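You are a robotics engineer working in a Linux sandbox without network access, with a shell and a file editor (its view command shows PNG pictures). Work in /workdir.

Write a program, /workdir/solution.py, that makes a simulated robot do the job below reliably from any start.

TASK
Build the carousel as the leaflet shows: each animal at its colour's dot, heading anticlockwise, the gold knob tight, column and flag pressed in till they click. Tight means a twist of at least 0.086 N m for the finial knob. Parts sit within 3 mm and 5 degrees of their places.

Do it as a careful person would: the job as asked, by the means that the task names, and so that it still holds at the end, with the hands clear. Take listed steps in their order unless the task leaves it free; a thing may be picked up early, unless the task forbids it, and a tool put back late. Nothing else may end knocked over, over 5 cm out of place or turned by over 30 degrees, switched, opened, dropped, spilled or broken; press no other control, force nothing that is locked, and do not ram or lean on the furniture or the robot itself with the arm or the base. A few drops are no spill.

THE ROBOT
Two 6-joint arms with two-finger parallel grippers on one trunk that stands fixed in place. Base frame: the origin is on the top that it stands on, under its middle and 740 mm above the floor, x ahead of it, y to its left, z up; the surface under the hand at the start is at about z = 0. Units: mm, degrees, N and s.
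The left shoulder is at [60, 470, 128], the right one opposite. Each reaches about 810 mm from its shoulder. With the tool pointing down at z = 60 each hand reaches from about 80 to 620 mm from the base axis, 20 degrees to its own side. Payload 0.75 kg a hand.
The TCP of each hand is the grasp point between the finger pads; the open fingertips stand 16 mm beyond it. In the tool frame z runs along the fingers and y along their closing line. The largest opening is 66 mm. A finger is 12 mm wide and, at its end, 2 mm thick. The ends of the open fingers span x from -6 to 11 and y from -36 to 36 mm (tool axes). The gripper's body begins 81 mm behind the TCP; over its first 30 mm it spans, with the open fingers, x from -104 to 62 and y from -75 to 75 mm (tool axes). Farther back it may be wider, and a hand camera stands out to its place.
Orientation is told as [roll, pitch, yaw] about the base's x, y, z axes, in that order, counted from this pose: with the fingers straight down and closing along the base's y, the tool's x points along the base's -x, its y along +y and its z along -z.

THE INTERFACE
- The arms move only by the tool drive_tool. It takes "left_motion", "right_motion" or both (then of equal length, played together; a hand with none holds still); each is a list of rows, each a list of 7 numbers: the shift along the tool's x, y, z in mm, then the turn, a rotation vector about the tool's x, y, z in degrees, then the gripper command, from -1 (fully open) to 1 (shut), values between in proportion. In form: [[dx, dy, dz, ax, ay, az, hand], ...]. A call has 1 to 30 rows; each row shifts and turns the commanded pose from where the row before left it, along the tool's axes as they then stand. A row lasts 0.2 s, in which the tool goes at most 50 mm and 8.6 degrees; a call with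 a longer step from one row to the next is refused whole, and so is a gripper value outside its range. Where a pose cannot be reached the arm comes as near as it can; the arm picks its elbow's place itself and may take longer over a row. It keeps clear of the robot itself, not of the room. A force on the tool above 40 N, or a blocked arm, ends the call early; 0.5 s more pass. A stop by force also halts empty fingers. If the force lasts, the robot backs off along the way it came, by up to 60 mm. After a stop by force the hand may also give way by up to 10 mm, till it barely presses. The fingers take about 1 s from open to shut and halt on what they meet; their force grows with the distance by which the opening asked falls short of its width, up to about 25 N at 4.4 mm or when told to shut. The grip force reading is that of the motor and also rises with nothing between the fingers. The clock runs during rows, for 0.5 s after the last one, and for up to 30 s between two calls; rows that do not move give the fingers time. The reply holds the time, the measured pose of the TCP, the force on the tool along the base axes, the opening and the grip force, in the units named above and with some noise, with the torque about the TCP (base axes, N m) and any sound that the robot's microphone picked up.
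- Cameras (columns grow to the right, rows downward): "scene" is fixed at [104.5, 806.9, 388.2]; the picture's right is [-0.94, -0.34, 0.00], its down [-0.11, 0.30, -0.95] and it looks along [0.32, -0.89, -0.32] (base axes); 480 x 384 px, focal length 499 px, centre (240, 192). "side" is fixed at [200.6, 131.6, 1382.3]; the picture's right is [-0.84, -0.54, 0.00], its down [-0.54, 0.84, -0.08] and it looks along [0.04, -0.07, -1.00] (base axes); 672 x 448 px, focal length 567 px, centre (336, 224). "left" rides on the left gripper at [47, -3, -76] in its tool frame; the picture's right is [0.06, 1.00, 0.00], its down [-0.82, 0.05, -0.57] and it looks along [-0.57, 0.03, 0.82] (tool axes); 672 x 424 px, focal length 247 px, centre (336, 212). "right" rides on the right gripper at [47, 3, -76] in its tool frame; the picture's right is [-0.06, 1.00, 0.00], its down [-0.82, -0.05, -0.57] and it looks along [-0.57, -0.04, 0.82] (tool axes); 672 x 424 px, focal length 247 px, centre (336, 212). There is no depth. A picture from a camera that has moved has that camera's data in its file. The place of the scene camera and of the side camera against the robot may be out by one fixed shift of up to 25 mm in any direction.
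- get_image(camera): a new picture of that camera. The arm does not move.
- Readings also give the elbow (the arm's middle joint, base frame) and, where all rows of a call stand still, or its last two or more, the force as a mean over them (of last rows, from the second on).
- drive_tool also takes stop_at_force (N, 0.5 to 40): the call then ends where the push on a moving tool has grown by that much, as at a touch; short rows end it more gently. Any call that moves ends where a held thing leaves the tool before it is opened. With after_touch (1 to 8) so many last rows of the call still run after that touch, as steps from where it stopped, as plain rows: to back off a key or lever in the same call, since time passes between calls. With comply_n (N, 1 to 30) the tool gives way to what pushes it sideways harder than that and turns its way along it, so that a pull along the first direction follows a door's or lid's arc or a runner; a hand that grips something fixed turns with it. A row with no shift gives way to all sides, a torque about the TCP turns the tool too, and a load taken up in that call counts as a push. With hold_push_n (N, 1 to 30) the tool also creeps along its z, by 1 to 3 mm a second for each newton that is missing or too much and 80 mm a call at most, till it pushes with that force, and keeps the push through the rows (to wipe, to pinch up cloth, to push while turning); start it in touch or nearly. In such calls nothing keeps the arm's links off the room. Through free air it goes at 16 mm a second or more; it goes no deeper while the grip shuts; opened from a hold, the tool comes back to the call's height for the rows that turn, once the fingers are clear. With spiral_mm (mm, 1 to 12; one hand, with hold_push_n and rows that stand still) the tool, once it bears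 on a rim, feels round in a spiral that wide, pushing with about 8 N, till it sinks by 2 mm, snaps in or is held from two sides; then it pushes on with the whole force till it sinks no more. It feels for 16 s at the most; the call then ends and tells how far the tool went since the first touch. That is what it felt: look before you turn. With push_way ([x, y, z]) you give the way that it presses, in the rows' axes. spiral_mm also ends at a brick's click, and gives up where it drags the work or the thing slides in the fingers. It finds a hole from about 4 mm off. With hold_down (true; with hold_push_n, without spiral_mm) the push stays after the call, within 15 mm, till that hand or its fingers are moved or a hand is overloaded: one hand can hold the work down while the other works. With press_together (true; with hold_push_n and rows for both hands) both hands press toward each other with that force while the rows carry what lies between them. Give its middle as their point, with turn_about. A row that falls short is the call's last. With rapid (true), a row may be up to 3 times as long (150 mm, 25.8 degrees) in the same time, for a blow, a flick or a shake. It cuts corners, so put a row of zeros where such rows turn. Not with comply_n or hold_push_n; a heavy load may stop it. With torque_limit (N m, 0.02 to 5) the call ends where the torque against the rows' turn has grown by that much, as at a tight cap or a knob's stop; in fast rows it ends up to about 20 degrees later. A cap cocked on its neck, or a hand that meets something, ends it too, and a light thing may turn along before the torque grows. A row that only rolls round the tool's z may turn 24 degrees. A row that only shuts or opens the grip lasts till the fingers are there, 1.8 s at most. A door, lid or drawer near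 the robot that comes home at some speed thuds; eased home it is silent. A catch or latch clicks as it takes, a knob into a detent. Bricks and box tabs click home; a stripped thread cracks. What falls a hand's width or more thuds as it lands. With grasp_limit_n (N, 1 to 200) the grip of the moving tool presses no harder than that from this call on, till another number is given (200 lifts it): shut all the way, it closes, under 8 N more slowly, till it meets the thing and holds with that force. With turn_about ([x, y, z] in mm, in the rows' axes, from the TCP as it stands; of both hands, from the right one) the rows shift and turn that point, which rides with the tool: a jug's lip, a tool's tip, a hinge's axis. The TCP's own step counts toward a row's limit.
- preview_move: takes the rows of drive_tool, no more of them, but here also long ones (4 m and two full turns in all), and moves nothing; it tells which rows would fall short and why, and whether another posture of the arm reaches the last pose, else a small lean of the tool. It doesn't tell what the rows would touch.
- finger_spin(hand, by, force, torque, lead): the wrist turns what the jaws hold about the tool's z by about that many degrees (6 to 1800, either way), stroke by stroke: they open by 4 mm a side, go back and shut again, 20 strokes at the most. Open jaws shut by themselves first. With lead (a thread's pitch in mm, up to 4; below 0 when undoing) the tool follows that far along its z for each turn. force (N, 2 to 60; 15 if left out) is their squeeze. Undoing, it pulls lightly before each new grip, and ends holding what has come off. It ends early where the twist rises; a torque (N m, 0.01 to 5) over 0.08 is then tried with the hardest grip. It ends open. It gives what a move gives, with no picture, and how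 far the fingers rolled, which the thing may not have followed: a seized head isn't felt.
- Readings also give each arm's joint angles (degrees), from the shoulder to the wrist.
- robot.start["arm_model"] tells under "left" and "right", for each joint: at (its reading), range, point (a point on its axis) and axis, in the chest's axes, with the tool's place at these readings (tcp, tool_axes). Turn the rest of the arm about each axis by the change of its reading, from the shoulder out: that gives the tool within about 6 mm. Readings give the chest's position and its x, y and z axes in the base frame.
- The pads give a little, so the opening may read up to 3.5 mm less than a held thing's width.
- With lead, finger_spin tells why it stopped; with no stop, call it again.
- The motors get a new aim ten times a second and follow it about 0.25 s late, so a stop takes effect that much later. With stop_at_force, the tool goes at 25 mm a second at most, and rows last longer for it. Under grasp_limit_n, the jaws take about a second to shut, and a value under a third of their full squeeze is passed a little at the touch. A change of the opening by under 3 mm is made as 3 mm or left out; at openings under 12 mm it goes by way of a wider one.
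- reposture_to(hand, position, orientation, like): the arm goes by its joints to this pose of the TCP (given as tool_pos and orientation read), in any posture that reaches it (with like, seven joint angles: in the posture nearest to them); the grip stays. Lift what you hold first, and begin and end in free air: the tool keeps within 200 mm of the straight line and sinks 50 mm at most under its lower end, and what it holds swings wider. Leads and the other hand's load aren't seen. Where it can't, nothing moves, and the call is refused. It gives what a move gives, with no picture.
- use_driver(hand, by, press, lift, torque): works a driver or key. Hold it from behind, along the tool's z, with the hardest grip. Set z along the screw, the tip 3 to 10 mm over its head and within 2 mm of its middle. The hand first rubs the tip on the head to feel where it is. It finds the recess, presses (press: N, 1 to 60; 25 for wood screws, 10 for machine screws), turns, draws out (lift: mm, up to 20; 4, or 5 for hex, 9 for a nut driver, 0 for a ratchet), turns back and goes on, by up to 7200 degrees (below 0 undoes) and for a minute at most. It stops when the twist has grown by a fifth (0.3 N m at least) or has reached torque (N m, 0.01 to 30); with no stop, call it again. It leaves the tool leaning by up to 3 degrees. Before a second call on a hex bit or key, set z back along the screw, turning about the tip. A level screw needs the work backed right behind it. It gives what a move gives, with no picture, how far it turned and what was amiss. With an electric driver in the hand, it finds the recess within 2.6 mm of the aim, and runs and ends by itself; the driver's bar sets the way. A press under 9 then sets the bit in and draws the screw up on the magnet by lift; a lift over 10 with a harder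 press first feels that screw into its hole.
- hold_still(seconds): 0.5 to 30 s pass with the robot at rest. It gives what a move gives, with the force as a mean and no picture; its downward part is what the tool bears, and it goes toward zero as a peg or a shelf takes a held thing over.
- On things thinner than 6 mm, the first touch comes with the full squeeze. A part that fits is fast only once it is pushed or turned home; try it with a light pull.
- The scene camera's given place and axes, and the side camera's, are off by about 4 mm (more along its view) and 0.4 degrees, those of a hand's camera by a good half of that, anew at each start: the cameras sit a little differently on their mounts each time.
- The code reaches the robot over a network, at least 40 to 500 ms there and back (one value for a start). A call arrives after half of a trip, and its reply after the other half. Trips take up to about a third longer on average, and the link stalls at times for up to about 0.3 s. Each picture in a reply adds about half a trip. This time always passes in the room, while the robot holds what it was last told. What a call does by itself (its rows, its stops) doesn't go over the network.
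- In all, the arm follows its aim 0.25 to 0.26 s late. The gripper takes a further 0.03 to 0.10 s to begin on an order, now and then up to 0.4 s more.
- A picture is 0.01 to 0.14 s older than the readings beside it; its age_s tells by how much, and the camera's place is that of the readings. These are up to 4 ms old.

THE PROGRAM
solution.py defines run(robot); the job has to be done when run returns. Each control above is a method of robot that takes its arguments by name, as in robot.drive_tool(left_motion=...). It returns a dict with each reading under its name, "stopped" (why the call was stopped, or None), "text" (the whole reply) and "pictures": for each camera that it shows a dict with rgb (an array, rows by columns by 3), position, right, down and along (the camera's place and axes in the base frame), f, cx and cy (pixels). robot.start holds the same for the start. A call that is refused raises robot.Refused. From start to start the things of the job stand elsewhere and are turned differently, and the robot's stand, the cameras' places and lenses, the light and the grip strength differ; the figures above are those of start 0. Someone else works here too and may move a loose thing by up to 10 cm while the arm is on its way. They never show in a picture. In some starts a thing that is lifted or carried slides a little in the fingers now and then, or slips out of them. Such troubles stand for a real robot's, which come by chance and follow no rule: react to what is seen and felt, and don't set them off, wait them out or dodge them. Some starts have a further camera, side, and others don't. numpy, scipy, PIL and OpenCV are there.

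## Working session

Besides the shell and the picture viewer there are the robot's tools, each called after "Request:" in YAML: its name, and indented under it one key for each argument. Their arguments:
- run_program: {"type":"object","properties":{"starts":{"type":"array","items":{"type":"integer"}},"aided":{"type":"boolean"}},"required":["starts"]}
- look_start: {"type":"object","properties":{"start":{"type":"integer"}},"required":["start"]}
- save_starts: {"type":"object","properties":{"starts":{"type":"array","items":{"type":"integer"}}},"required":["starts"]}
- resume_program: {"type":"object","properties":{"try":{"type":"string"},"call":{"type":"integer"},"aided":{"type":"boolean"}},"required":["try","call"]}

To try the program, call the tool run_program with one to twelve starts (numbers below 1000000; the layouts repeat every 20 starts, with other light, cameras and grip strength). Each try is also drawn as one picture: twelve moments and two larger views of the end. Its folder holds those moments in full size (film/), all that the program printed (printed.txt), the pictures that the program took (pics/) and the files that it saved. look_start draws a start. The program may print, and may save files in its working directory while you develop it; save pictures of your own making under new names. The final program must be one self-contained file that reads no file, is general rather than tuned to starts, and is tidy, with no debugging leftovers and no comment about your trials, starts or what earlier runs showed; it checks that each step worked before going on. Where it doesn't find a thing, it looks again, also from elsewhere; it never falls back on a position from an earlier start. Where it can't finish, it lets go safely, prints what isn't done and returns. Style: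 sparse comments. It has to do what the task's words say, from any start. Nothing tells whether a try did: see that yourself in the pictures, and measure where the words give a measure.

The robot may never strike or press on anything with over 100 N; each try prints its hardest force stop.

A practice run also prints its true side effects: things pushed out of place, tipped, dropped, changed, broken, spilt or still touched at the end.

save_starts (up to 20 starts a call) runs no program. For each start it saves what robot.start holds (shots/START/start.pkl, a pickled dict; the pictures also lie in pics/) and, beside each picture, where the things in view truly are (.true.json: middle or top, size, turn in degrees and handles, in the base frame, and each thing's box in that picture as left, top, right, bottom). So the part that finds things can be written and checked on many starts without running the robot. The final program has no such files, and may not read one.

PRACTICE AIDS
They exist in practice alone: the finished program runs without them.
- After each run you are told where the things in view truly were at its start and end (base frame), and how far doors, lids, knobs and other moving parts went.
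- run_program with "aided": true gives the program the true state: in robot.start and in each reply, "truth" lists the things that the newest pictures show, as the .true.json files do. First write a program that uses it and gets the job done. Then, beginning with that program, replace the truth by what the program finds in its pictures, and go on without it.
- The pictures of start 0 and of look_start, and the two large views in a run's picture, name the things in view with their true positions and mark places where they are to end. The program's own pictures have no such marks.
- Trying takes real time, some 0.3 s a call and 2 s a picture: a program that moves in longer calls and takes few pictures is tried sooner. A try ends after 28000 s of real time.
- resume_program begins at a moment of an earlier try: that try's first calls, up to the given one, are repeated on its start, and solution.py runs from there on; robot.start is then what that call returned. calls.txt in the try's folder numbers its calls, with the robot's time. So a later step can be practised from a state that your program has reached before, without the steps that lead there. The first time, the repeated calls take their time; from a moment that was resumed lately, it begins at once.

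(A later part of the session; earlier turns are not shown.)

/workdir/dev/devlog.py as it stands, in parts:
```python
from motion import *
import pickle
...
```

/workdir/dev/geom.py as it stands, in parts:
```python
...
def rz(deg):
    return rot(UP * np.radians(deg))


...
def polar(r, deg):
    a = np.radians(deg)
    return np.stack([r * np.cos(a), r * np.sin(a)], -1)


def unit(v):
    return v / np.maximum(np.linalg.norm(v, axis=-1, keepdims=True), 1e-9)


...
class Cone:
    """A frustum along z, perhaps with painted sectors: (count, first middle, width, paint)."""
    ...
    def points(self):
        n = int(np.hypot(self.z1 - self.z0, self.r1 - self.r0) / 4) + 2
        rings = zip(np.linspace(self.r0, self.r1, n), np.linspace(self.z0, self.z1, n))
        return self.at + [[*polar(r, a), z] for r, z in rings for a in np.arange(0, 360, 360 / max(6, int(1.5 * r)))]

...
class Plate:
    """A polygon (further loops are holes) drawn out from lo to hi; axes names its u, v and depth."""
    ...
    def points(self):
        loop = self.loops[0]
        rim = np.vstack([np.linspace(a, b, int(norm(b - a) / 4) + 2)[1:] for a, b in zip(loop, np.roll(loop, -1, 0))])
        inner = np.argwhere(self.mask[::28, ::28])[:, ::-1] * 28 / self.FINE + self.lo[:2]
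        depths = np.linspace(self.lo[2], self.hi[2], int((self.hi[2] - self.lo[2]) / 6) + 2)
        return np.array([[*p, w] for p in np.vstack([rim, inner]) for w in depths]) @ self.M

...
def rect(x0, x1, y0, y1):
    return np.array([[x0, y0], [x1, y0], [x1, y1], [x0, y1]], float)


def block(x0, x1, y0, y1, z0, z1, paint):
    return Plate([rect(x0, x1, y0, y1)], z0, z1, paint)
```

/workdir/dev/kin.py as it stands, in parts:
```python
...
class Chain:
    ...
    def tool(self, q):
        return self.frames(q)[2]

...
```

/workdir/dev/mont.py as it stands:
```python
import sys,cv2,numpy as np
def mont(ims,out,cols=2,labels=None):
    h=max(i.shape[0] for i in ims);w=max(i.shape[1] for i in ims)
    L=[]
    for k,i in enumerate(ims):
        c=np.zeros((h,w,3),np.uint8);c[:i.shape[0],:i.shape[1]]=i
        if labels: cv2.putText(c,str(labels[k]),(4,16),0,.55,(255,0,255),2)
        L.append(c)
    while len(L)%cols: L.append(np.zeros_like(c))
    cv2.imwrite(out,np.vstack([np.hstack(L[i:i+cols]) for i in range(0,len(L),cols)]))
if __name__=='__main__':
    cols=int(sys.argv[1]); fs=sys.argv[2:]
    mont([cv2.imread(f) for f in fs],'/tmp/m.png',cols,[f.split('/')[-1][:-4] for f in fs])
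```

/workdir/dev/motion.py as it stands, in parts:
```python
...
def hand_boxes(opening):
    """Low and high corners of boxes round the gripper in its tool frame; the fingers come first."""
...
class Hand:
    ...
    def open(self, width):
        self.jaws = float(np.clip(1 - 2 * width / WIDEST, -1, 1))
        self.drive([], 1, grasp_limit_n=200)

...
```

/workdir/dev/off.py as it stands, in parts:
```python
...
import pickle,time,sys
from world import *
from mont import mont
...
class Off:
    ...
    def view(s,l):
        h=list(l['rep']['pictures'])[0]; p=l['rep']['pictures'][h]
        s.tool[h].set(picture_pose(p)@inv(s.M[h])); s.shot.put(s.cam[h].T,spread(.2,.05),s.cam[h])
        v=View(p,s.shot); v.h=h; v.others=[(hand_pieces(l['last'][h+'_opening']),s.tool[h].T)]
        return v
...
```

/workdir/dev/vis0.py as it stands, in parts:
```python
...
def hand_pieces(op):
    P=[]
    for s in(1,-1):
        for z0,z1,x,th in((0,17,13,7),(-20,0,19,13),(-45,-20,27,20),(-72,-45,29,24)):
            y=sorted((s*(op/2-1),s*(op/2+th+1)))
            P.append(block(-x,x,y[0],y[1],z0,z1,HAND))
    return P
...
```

View /tmp/m.png

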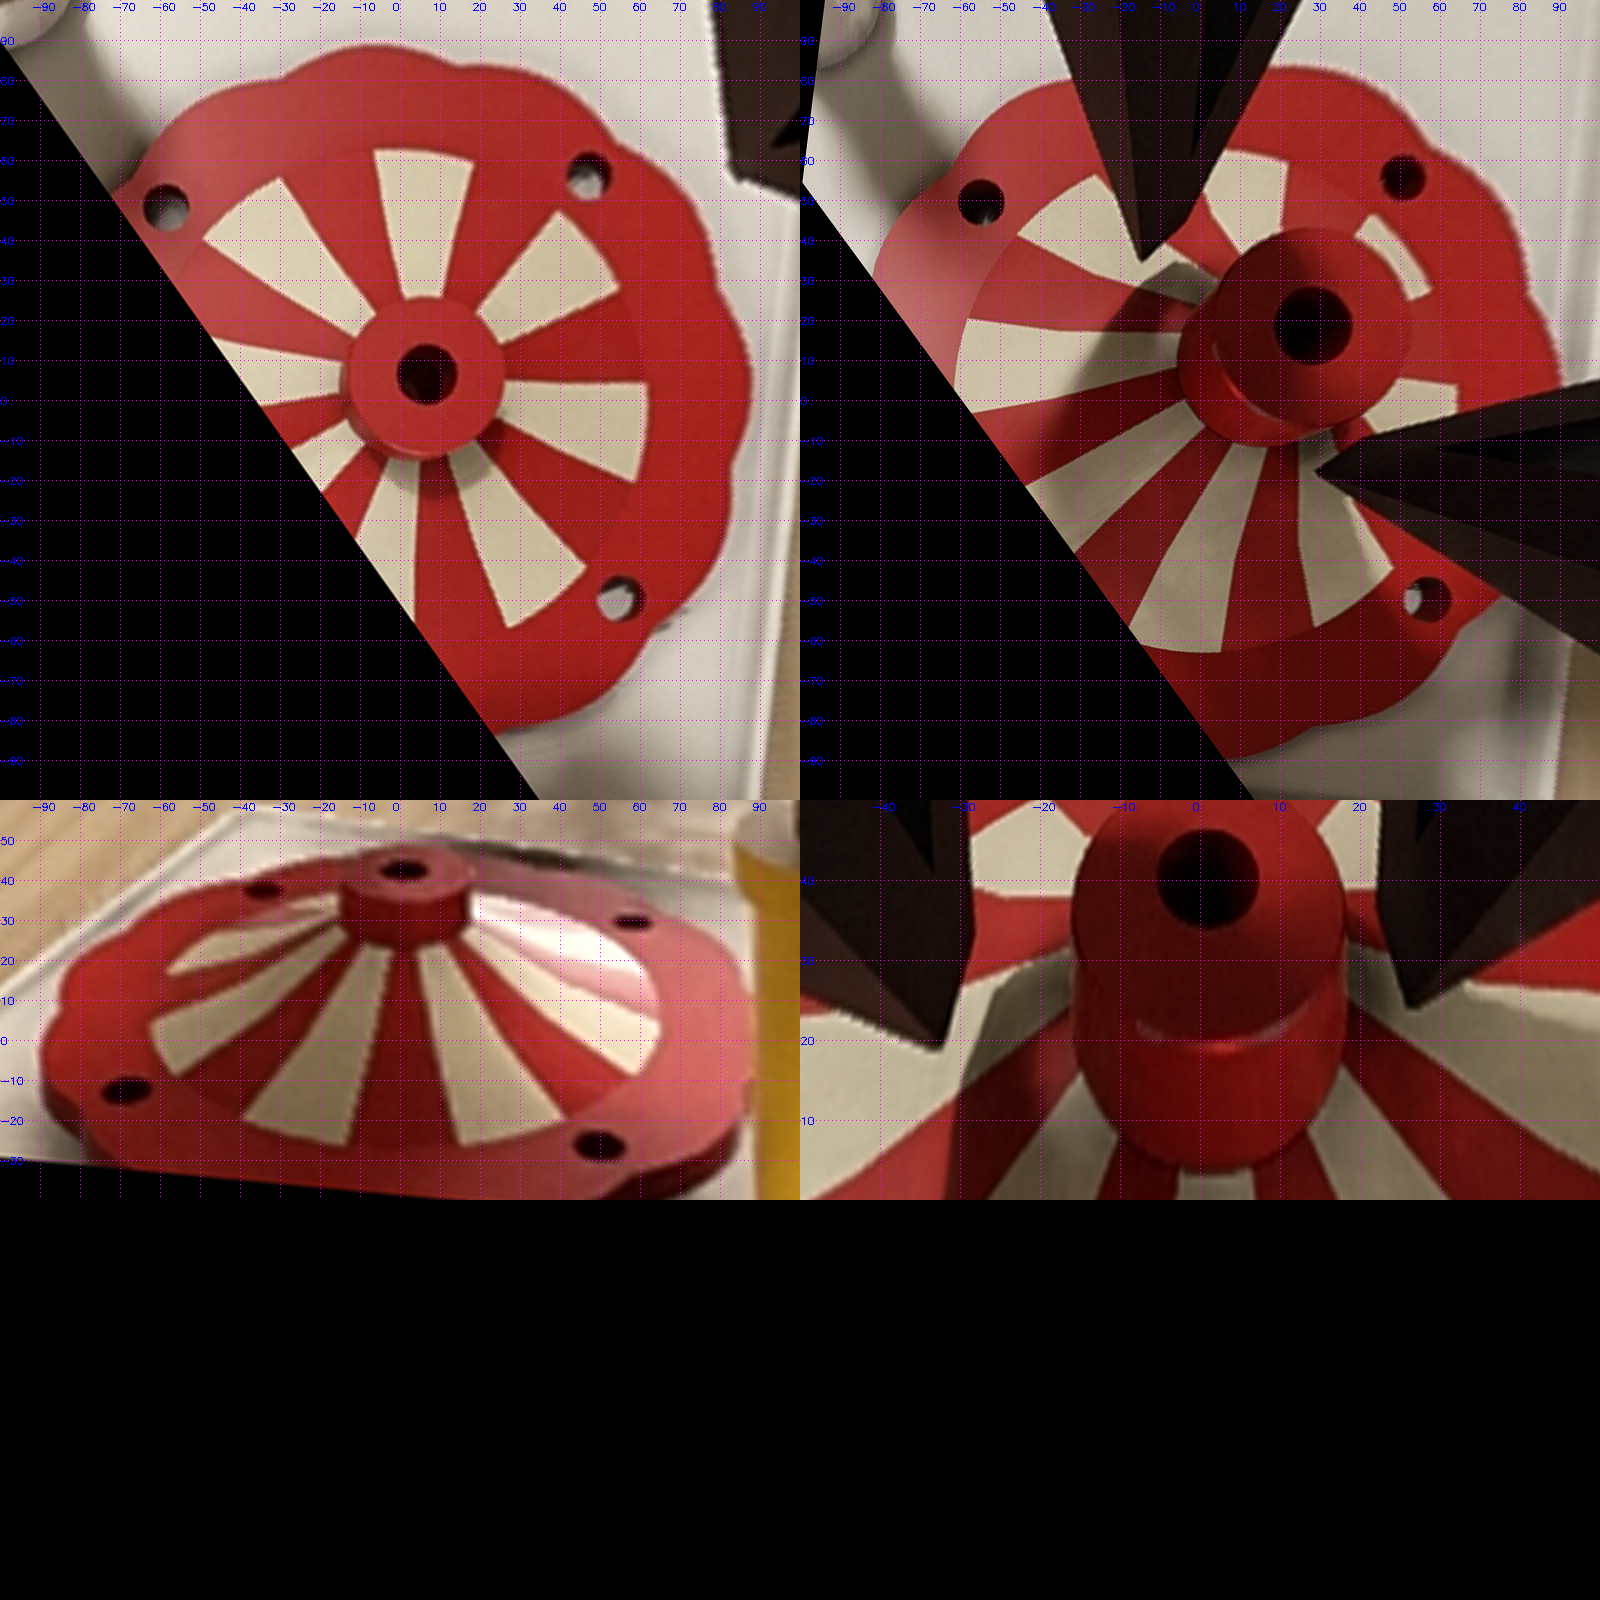

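```bash
cd /workdir/dev && python3 - <<'E'
import json,glob,numpy as np
for s in range(20):
    T={}
    for f in glob.glob(f'../shots/{s}/pics/*.true.json'):
        for t in json.load(open(f))['things']: T.setdefault(t['name'],t)
    p=T['carousel plinth']; c=np.array(p['centre'][:2])
    print(s,c,p['yaw'],'L%.0f R%.0f'%(np.hypot(*(c-[60,470])),np.hypot(*(c-[60,-470]))),'leaf',T['carousel leaflet']['centre'][:2],T['carousel leaflet']['yaw'],'tiger',T.get('wooden tiger',{}).get('centre'),T.get('wooden tiger',{}).get('yaw'),'knob',T.get('finial knob',{}).get('centre'),'flag',T.get('pennant flag',{}).get('centre'),'side' if glob.glob(f'../shots/{s}/pics/*side*') else '')
E
cat >> geom.py <<'E'


def oval(u, v, a, b=None):
    return polar(1.003, np.linspace(0, 360, 32, endpoint=False)) * [a, b or a] + [u, v]


def bar(u0, v0, u1, v1, r):
    half = np.degrees(np.arctan2(v1 - v0, u1 - u0)) + np.linspace(-90, 90, 9)
    return np.vstack([polar(r, half) + [u1, v1], polar(r, half + 180) + [u0, v0]])
E
cat > kit.py <<'E'
from kin import *


# ---------------------------------------------------------------- the kit

ANY, BLACK, HOLE, WOOD, RED, WHITE, YELLOW, GOLD, BLUE, PALE, GREEN, MOSS, ORANGE, HAND, BAND = range(15)
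VAGUE = (BAND,)
SHADES = np.log(12 + np.array([
    (185, 165, 138), (35, 32, 30), (85, 55, 30), (220, 170, 105), (150, 30, 28), (205, 192, 172), (200, 150, 22),
    (165, 118, 38), (45, 82, 132), (110, 130, 145), (95, 155, 108), (45, 85, 52), (195, 88, 30), (30, 27, 24),
    (170, 90, 50)], float))


def contrast(a, b):
    """Weights on log RGB that tell paint b from paint a, mostly by hue, and the step to expect."""
    step = SHADES[b] - SHADES[a]
    grey = step.mean(-1, keepdims=True)
    dark = np.isin(a, (BLACK, HOLE, MOSS, HAND)) | np.isin(b, (BLACK, HOLE, MOSS, HAND))
    weights = unit(np.where(dark[:, None], grey + 0 * step, step - 0.85 * grey))
    vague = np.isin(a, VAGUE) | np.isin(b, VAGUE)
    return weights, np.where(vague, 0, (weights * step).sum(-1))


class Kind:
    def __init__(self, pieces, period):
        self.pieces, self.period = pieces, period
        cloud = np.vstack([piece.points() for piece in pieces])
        self.cloud = cloud[np.unique(np.rint(cloud / 3.5), axis=0, return_index=True)[1]]


DECK = 40.0
TRAY_FLOOR = 4.0


def plinth():
    pieces = [Cone(90, 90, 0, DECK - 0.1, BAND), Cone(89.9, 89.9, DECK - 0.1, DECK, WOOD),
              block(-11.1, 11.1, -11.1, 11.1, DECK, DECK + 0.05, HOLE)]
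    for k, paint in enumerate((ORANGE, GREEN, BLACK, BLUE)):
        pieces += [Cone(7.75, 7.75, DECK + 0.2, DECK + 0.4, paint, polar(76, 90 * k)),
                   Cone(5.1, 5.1, DECK, DECK + 0.05, HOLE, polar(75, 90 * k + 45)),
                   Plate([rect(47.9, 62.1, -18.1, 18.1) @ rz(90 * k)[:2, :2].T], DECK, DECK + 0.05, HOLE)]
    return pieces


def animal(paint, shapes, mark, marks):
    """Heads along x, with the origin under the middle of its tab."""
    long, wide, thick = 17.3, 6.8, 7.0
    legs = [rect(-17.5, -9.0, 21, 40), rect(5.0, 13.5, 21, 40)]
    return ([block(-long, long, -wide, wide, 0, 21.0, paint)]
            + [Plate([shape], -thick, thick, paint, 'xzy') for shape in legs + shapes]
            + [Plate([shape], -thick - 0.2, thick + 0.2, mark, 'xzy') for shape in marks])


def tiger():
    return animal(ORANGE, [bar(-11.0, 45.0, 7.5, 45.0, 9.0), oval(17.5, 54.2, 9.5, 8.7), oval(13.5, 63.8, 2.8),
                           bar(-18.0, 48.0, -25.0, 54.0, 2.4), bar(-25.0, 54.0, -25.0, 64.0, 2.4)],
                  BLACK, [rect(-13.1, -10.9, 43.0, 53.0) + [7 * k, 0] for k in range(3)])


def elephant():
    return animal(BLUE, [oval(-3.0, 46.3, 18.5, 14.8), oval(15.0, 54.5, 10.5, 10.5), bar(22.5, 52.0, 26.8, 33.3, 3.0)],
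                  PALE, [oval(9.0, 52.3, 6.0, 9.0)])


def turtle():
    return animal(GREEN, [oval(-3.0, 30.0, 21.0, 27.5)[:17], oval(22.5, 46.0, 6.6, 5.0), bar(15.0, 33.0, 21.0, 44.0, 3.5)],
                  MOSS, [oval(-14.0 + 11 * k, 38.0, 4.3) for k in range(3)] + [oval(-8.0 + 10 * k, 49.0, 4.3) for k in range(2)])


def tapir():
    return animal(BLACK, [oval(-3.0, 47.0, 19.5, 13.0), oval(17.0, 50.0, 8.0, 7.5), bar(22.0, 47.0, 26.8, 41.5, 2.5),
                          oval(12.0, 60.0, 2.8, 4.0)],
                  WHITE, [oval(-9.3, 48.8, 12.2, 10.3)])


def pole():
    first, wide = 22.0, 7.0
    return ([Cone(5, 5, 0, 110, WHITE), Cone(5, 2, 110, 118, WHITE)]
            + [Cone(5.1, 5.1, first + 15.0 * k, first + wide + 15.0 * k, RED) for k in range(5)])


def column():
    half, foot, top = 10.5, 16.0, 102.0
    return [block(-half, half, -half, half, 0, foot, WOOD), Cone(15, 15, foot, 23.0, YELLOW), Cone(13, 13, 20, 98, YELLOW),
            Cone(15, 15, 94.0, top, YELLOW), Cone(6, 6, top, 155, WOOD)]


def canopy():
    a = np.linspace(0, 360, 96, endpoint=False)
    holes = [oval(*polar(75, 45 + 90 * k), 5.8) for k in range(4)]
    stripes = 8, -11.25, 22.5, WHITE
    plate, knee, waist, hub, bore = 8.0, 42.0, 19.0, 16.5, 6.3
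    return [Plate([polar(83.0 + 6.0 * abs(np.cos(np.radians(6 * a))), a)] + holes, 0, plate, RED),
            Cone(62.5, knee, plate, waist, RED, sectors=stripes), Cone(knee, 15, waist, 29.0, RED, sectors=stripes),
            Cone(hub, hub, 26, 40, RED), Cone(bore, bore, 40, 40.05, BLACK)]


def knob():
    base, rim, neck, bore = 15.0, 11.0, 10.5, 3.5
    return [Cone(base, base, 0, rim, GOLD), Cone(base, 12.5, rim, 13.0, GOLD), Cone(neck, neck, 12, 24, GOLD),
            Cone(bore, bore, 24, 24.05, BLACK)]


def flag():
    collar = 8.0
    return [Cone(3, 3, 0, 8, WOOD), Cone(collar, collar, 8.0, 19.0, BLUE), Cone(2.5, 2.5, 18, 47, WOOD),
            Plate([[(2, 30.0), (26.0, 38.0), (2, 46.0)]], -0.8, 0.8, BLUE, 'xzy')]


PLINTH, COLUMN, CANOPY = Kind(plinth(), 360), Kind(column(), 90), Kind(canopy(), 90)
TIGER, TURTLE, TAPIR, ELEPHANT = (Kind(make(), 360) for make in (tiger, turtle, tapir, elephant))
POLE, KNOB, FLAG = Kind(pole(), 0), Kind(knob(), 0), Kind(flag(), 360)
E
python3 - <<'E'
import re
s=open('/workdir/dev/off.py').read()
s=s.replace("from world import *","from motion import *").replace("(hand_pieces(l['last'][h+'_opening']),s.tool[h].T)","([block(*b.T.ravel(),HAND) for b in hand_boxes(l['last'][h+'_opening'])[:11]],s.tool[h].T)")
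open('/workdir/dev/off.py','w').write(s)
E
cd /workdir/dev && python3 -c "
from kit import *
for k in (PLINTH,COLUMN,CANOPY,TIGER,TURTLE,TAPIR,ELEPHANT,POLE,KNOB,FLAG): print(len(k.cloud),k.cloud.min(0).round(1),k.cloud.max(0).round(1))"
```

```text
0 [298.  32.] 169.0 L498 R556 leaf [595.0, 15.0] -91.0 tiger [249.0, 250.0, 37.0] -92.0 knob [223.0, -262.0, 16.0] flag [224.0, -347.0, 28.0] side
1 [322.  47.] -22.0 L498 R580 leaf [588.0, 42.0] -93.0 tiger [242.0, 255.0, 37.0] -90.0 knob [216.0, -245.0, 16.0] flag [216.0, -329.0, 28.0] side
2 [363.  27.] -28.0 L537 R582 leaf [597.0, 30.0] -90.0 tiger [242.0, 255.0, 37.0] -90.0 knob [222.0, -253.0, 16.0] flag [223.0, -338.0, 28.0] side
3 [346.  40.] 75.0 L516 R585 leaf [589.0, 70.0] -89.0 tiger [242.0, 255.0, 37.0] -90.0 knob [218.0, -264.0, 16.0] flag [235.0, -347.0, 28.0] side
4 [290.  69.] 105.0 L462 R586 leaf [586.0, 80.0] -87.0 tiger [242.0, 305.0, 37.0] -90.0 knob [213.0, -191.0, 16.0] flag [225.0, -275.0, 28.0] side
5 [253.  78.] -15.0 L437 R581 leaf [588.0, 105.0] -91.0 tiger [251.0, 299.0, 37.0] -89.0 knob [209.0, -210.0, 16.0] flag [220.0, -294.0, 28.0] side
6 [294.  52.] 73.0 L479 R572 leaf [578.0, -22.0] -91.0 tiger [242.0, 255.0, 37.0] -90.0 knob [222.0, -250.0, 16.0] flag [232.0, -334.0, 28.0] side
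7 [315.  77.] -168.0 L468 R604 leaf [542.0, 33.0] -91.0 tiger [206.0, 304.0, 37.0] -91.0 knob [159.0, -191.0, 16.0] flag [173.0, -275.0, 28.0] side
8 [353.  15.] 86.0 L541 R567 leaf [588.0, 31.0] -88.0 tiger [248.0, 231.0, 37.0] -93.0 knob [217.0, -250.0, 16.0] flag [216.0, -335.0, 28.0] side
9 [340.  36.] 36.0 L516 R578 leaf [593.0, -16.0] -91.0 tiger [242.0, 255.0, 37.0] -90.0 knob [211.0, -253.0, 16.0] flag [220.0, -337.0, 28.0] side
10 [248. -52.] -15.0 L555 R458 leaf [593.0, -87.0] -92.0 tiger [242.0, 155.0, 37.0] -90.0 knob [228.0, -354.0, 16.0] flag [231.0, -438.0, 28.0] side
11 [200.  91.] -99.0 L404 R578 leaf [547.0, 80.0] -90.0 tiger [209.0, 294.0, 37.0] -91.0 knob [150.0, -204.0, 16.0] flag [161.0, -288.0, 28.0] side
12 [318.  13.] 178.0 L525 R548 leaf [597.0, 30.0] -90.0 tiger [257.0, 251.0, 37.0] -94.0 knob [211.0, -265.0, 16.0] flag [237.0, -345.0, 28.0] side
13 [319. -36.] -175.0 L568 R505 leaf [596.0, -50.0] -89.0 tiger [259.0, 182.0, 37.0] -89.0 knob [229.0, -308.0, 16.0] flag [231.0, -393.0, 28.0] side
14 [349.  41.] 152.0 L517 R587 leaf [589.0, -1.0] -88.0 tiger [248.0, 247.0, 37.0] -91.0 knob [200.0, -241.0, 16.0] flag [204.0, -325.0, 28.0] side
15 [271.  34.] 20.0 L484 R546 leaf [597.0, 30.0] -90.0 tiger [260.0, 243.0, 37.0] -94.0 knob [216.0, -255.0, 16.0] flag [225.0, -339.0, 28.0] side
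16 [322.   4.] -164.0 L535 R542 leaf [587.0, 35.0] -92.0 tiger [258.0, 252.0, 37.0] -90.0 knob [222.0, -250.0, 16.0] flag [232.0, -334.0, 28.0] side
17 [352. -12.] 29.0 L564 R543 leaf [597.0, -20.0] -90.0 tiger [253.0, 202.0, 37.0] -90.0 knob [220.0, -292.0, 16.0] flag [221.0, -377.0, 28.0] side
18 [323.  30.] -17.0 L513 R565 leaf [585.0, 21.0] -91.0 tiger [242.0, 255.0, 37.0] -90.0 knob [224.0, -262.0, 16.0] flag [235.0, -346.0, 28.0] side
19 [275.  33.] -79.0 L487 R547 leaf [584.0, 44.0] -92.0 tiger [243.0, 240.0, 37.0] -92.0 knob [212.0, -257.0, 16.0] flag [233.0, -339.0, 28.0] side
1784 [-90. -90.   0.] [90.  90.  40.4]
738 [-15.  -14.8   0. ] [ 15.   14.8 155. ]
2734 [-89. -89.   0.] [89. 89. 40.]
578 [-27.4  -7.2   0. ] [26.8  7.2 66.1]
582 [-23.9  -7.2   0. ] [29.   7.2 57.6]
546 [-22.6  -7.2   0. ] [29.   7.2 64. ]
550 [-21.6  -7.2   0. ] [29.8  7.2 65. ]
223 [-4.6 -5.   0. ] [  5.1   5.  118. ]
182 [-15.  -14.8   0. ] [15.  14.8 24. ]
108 [-8. -8.  0.] [26.  8. 47.]
```

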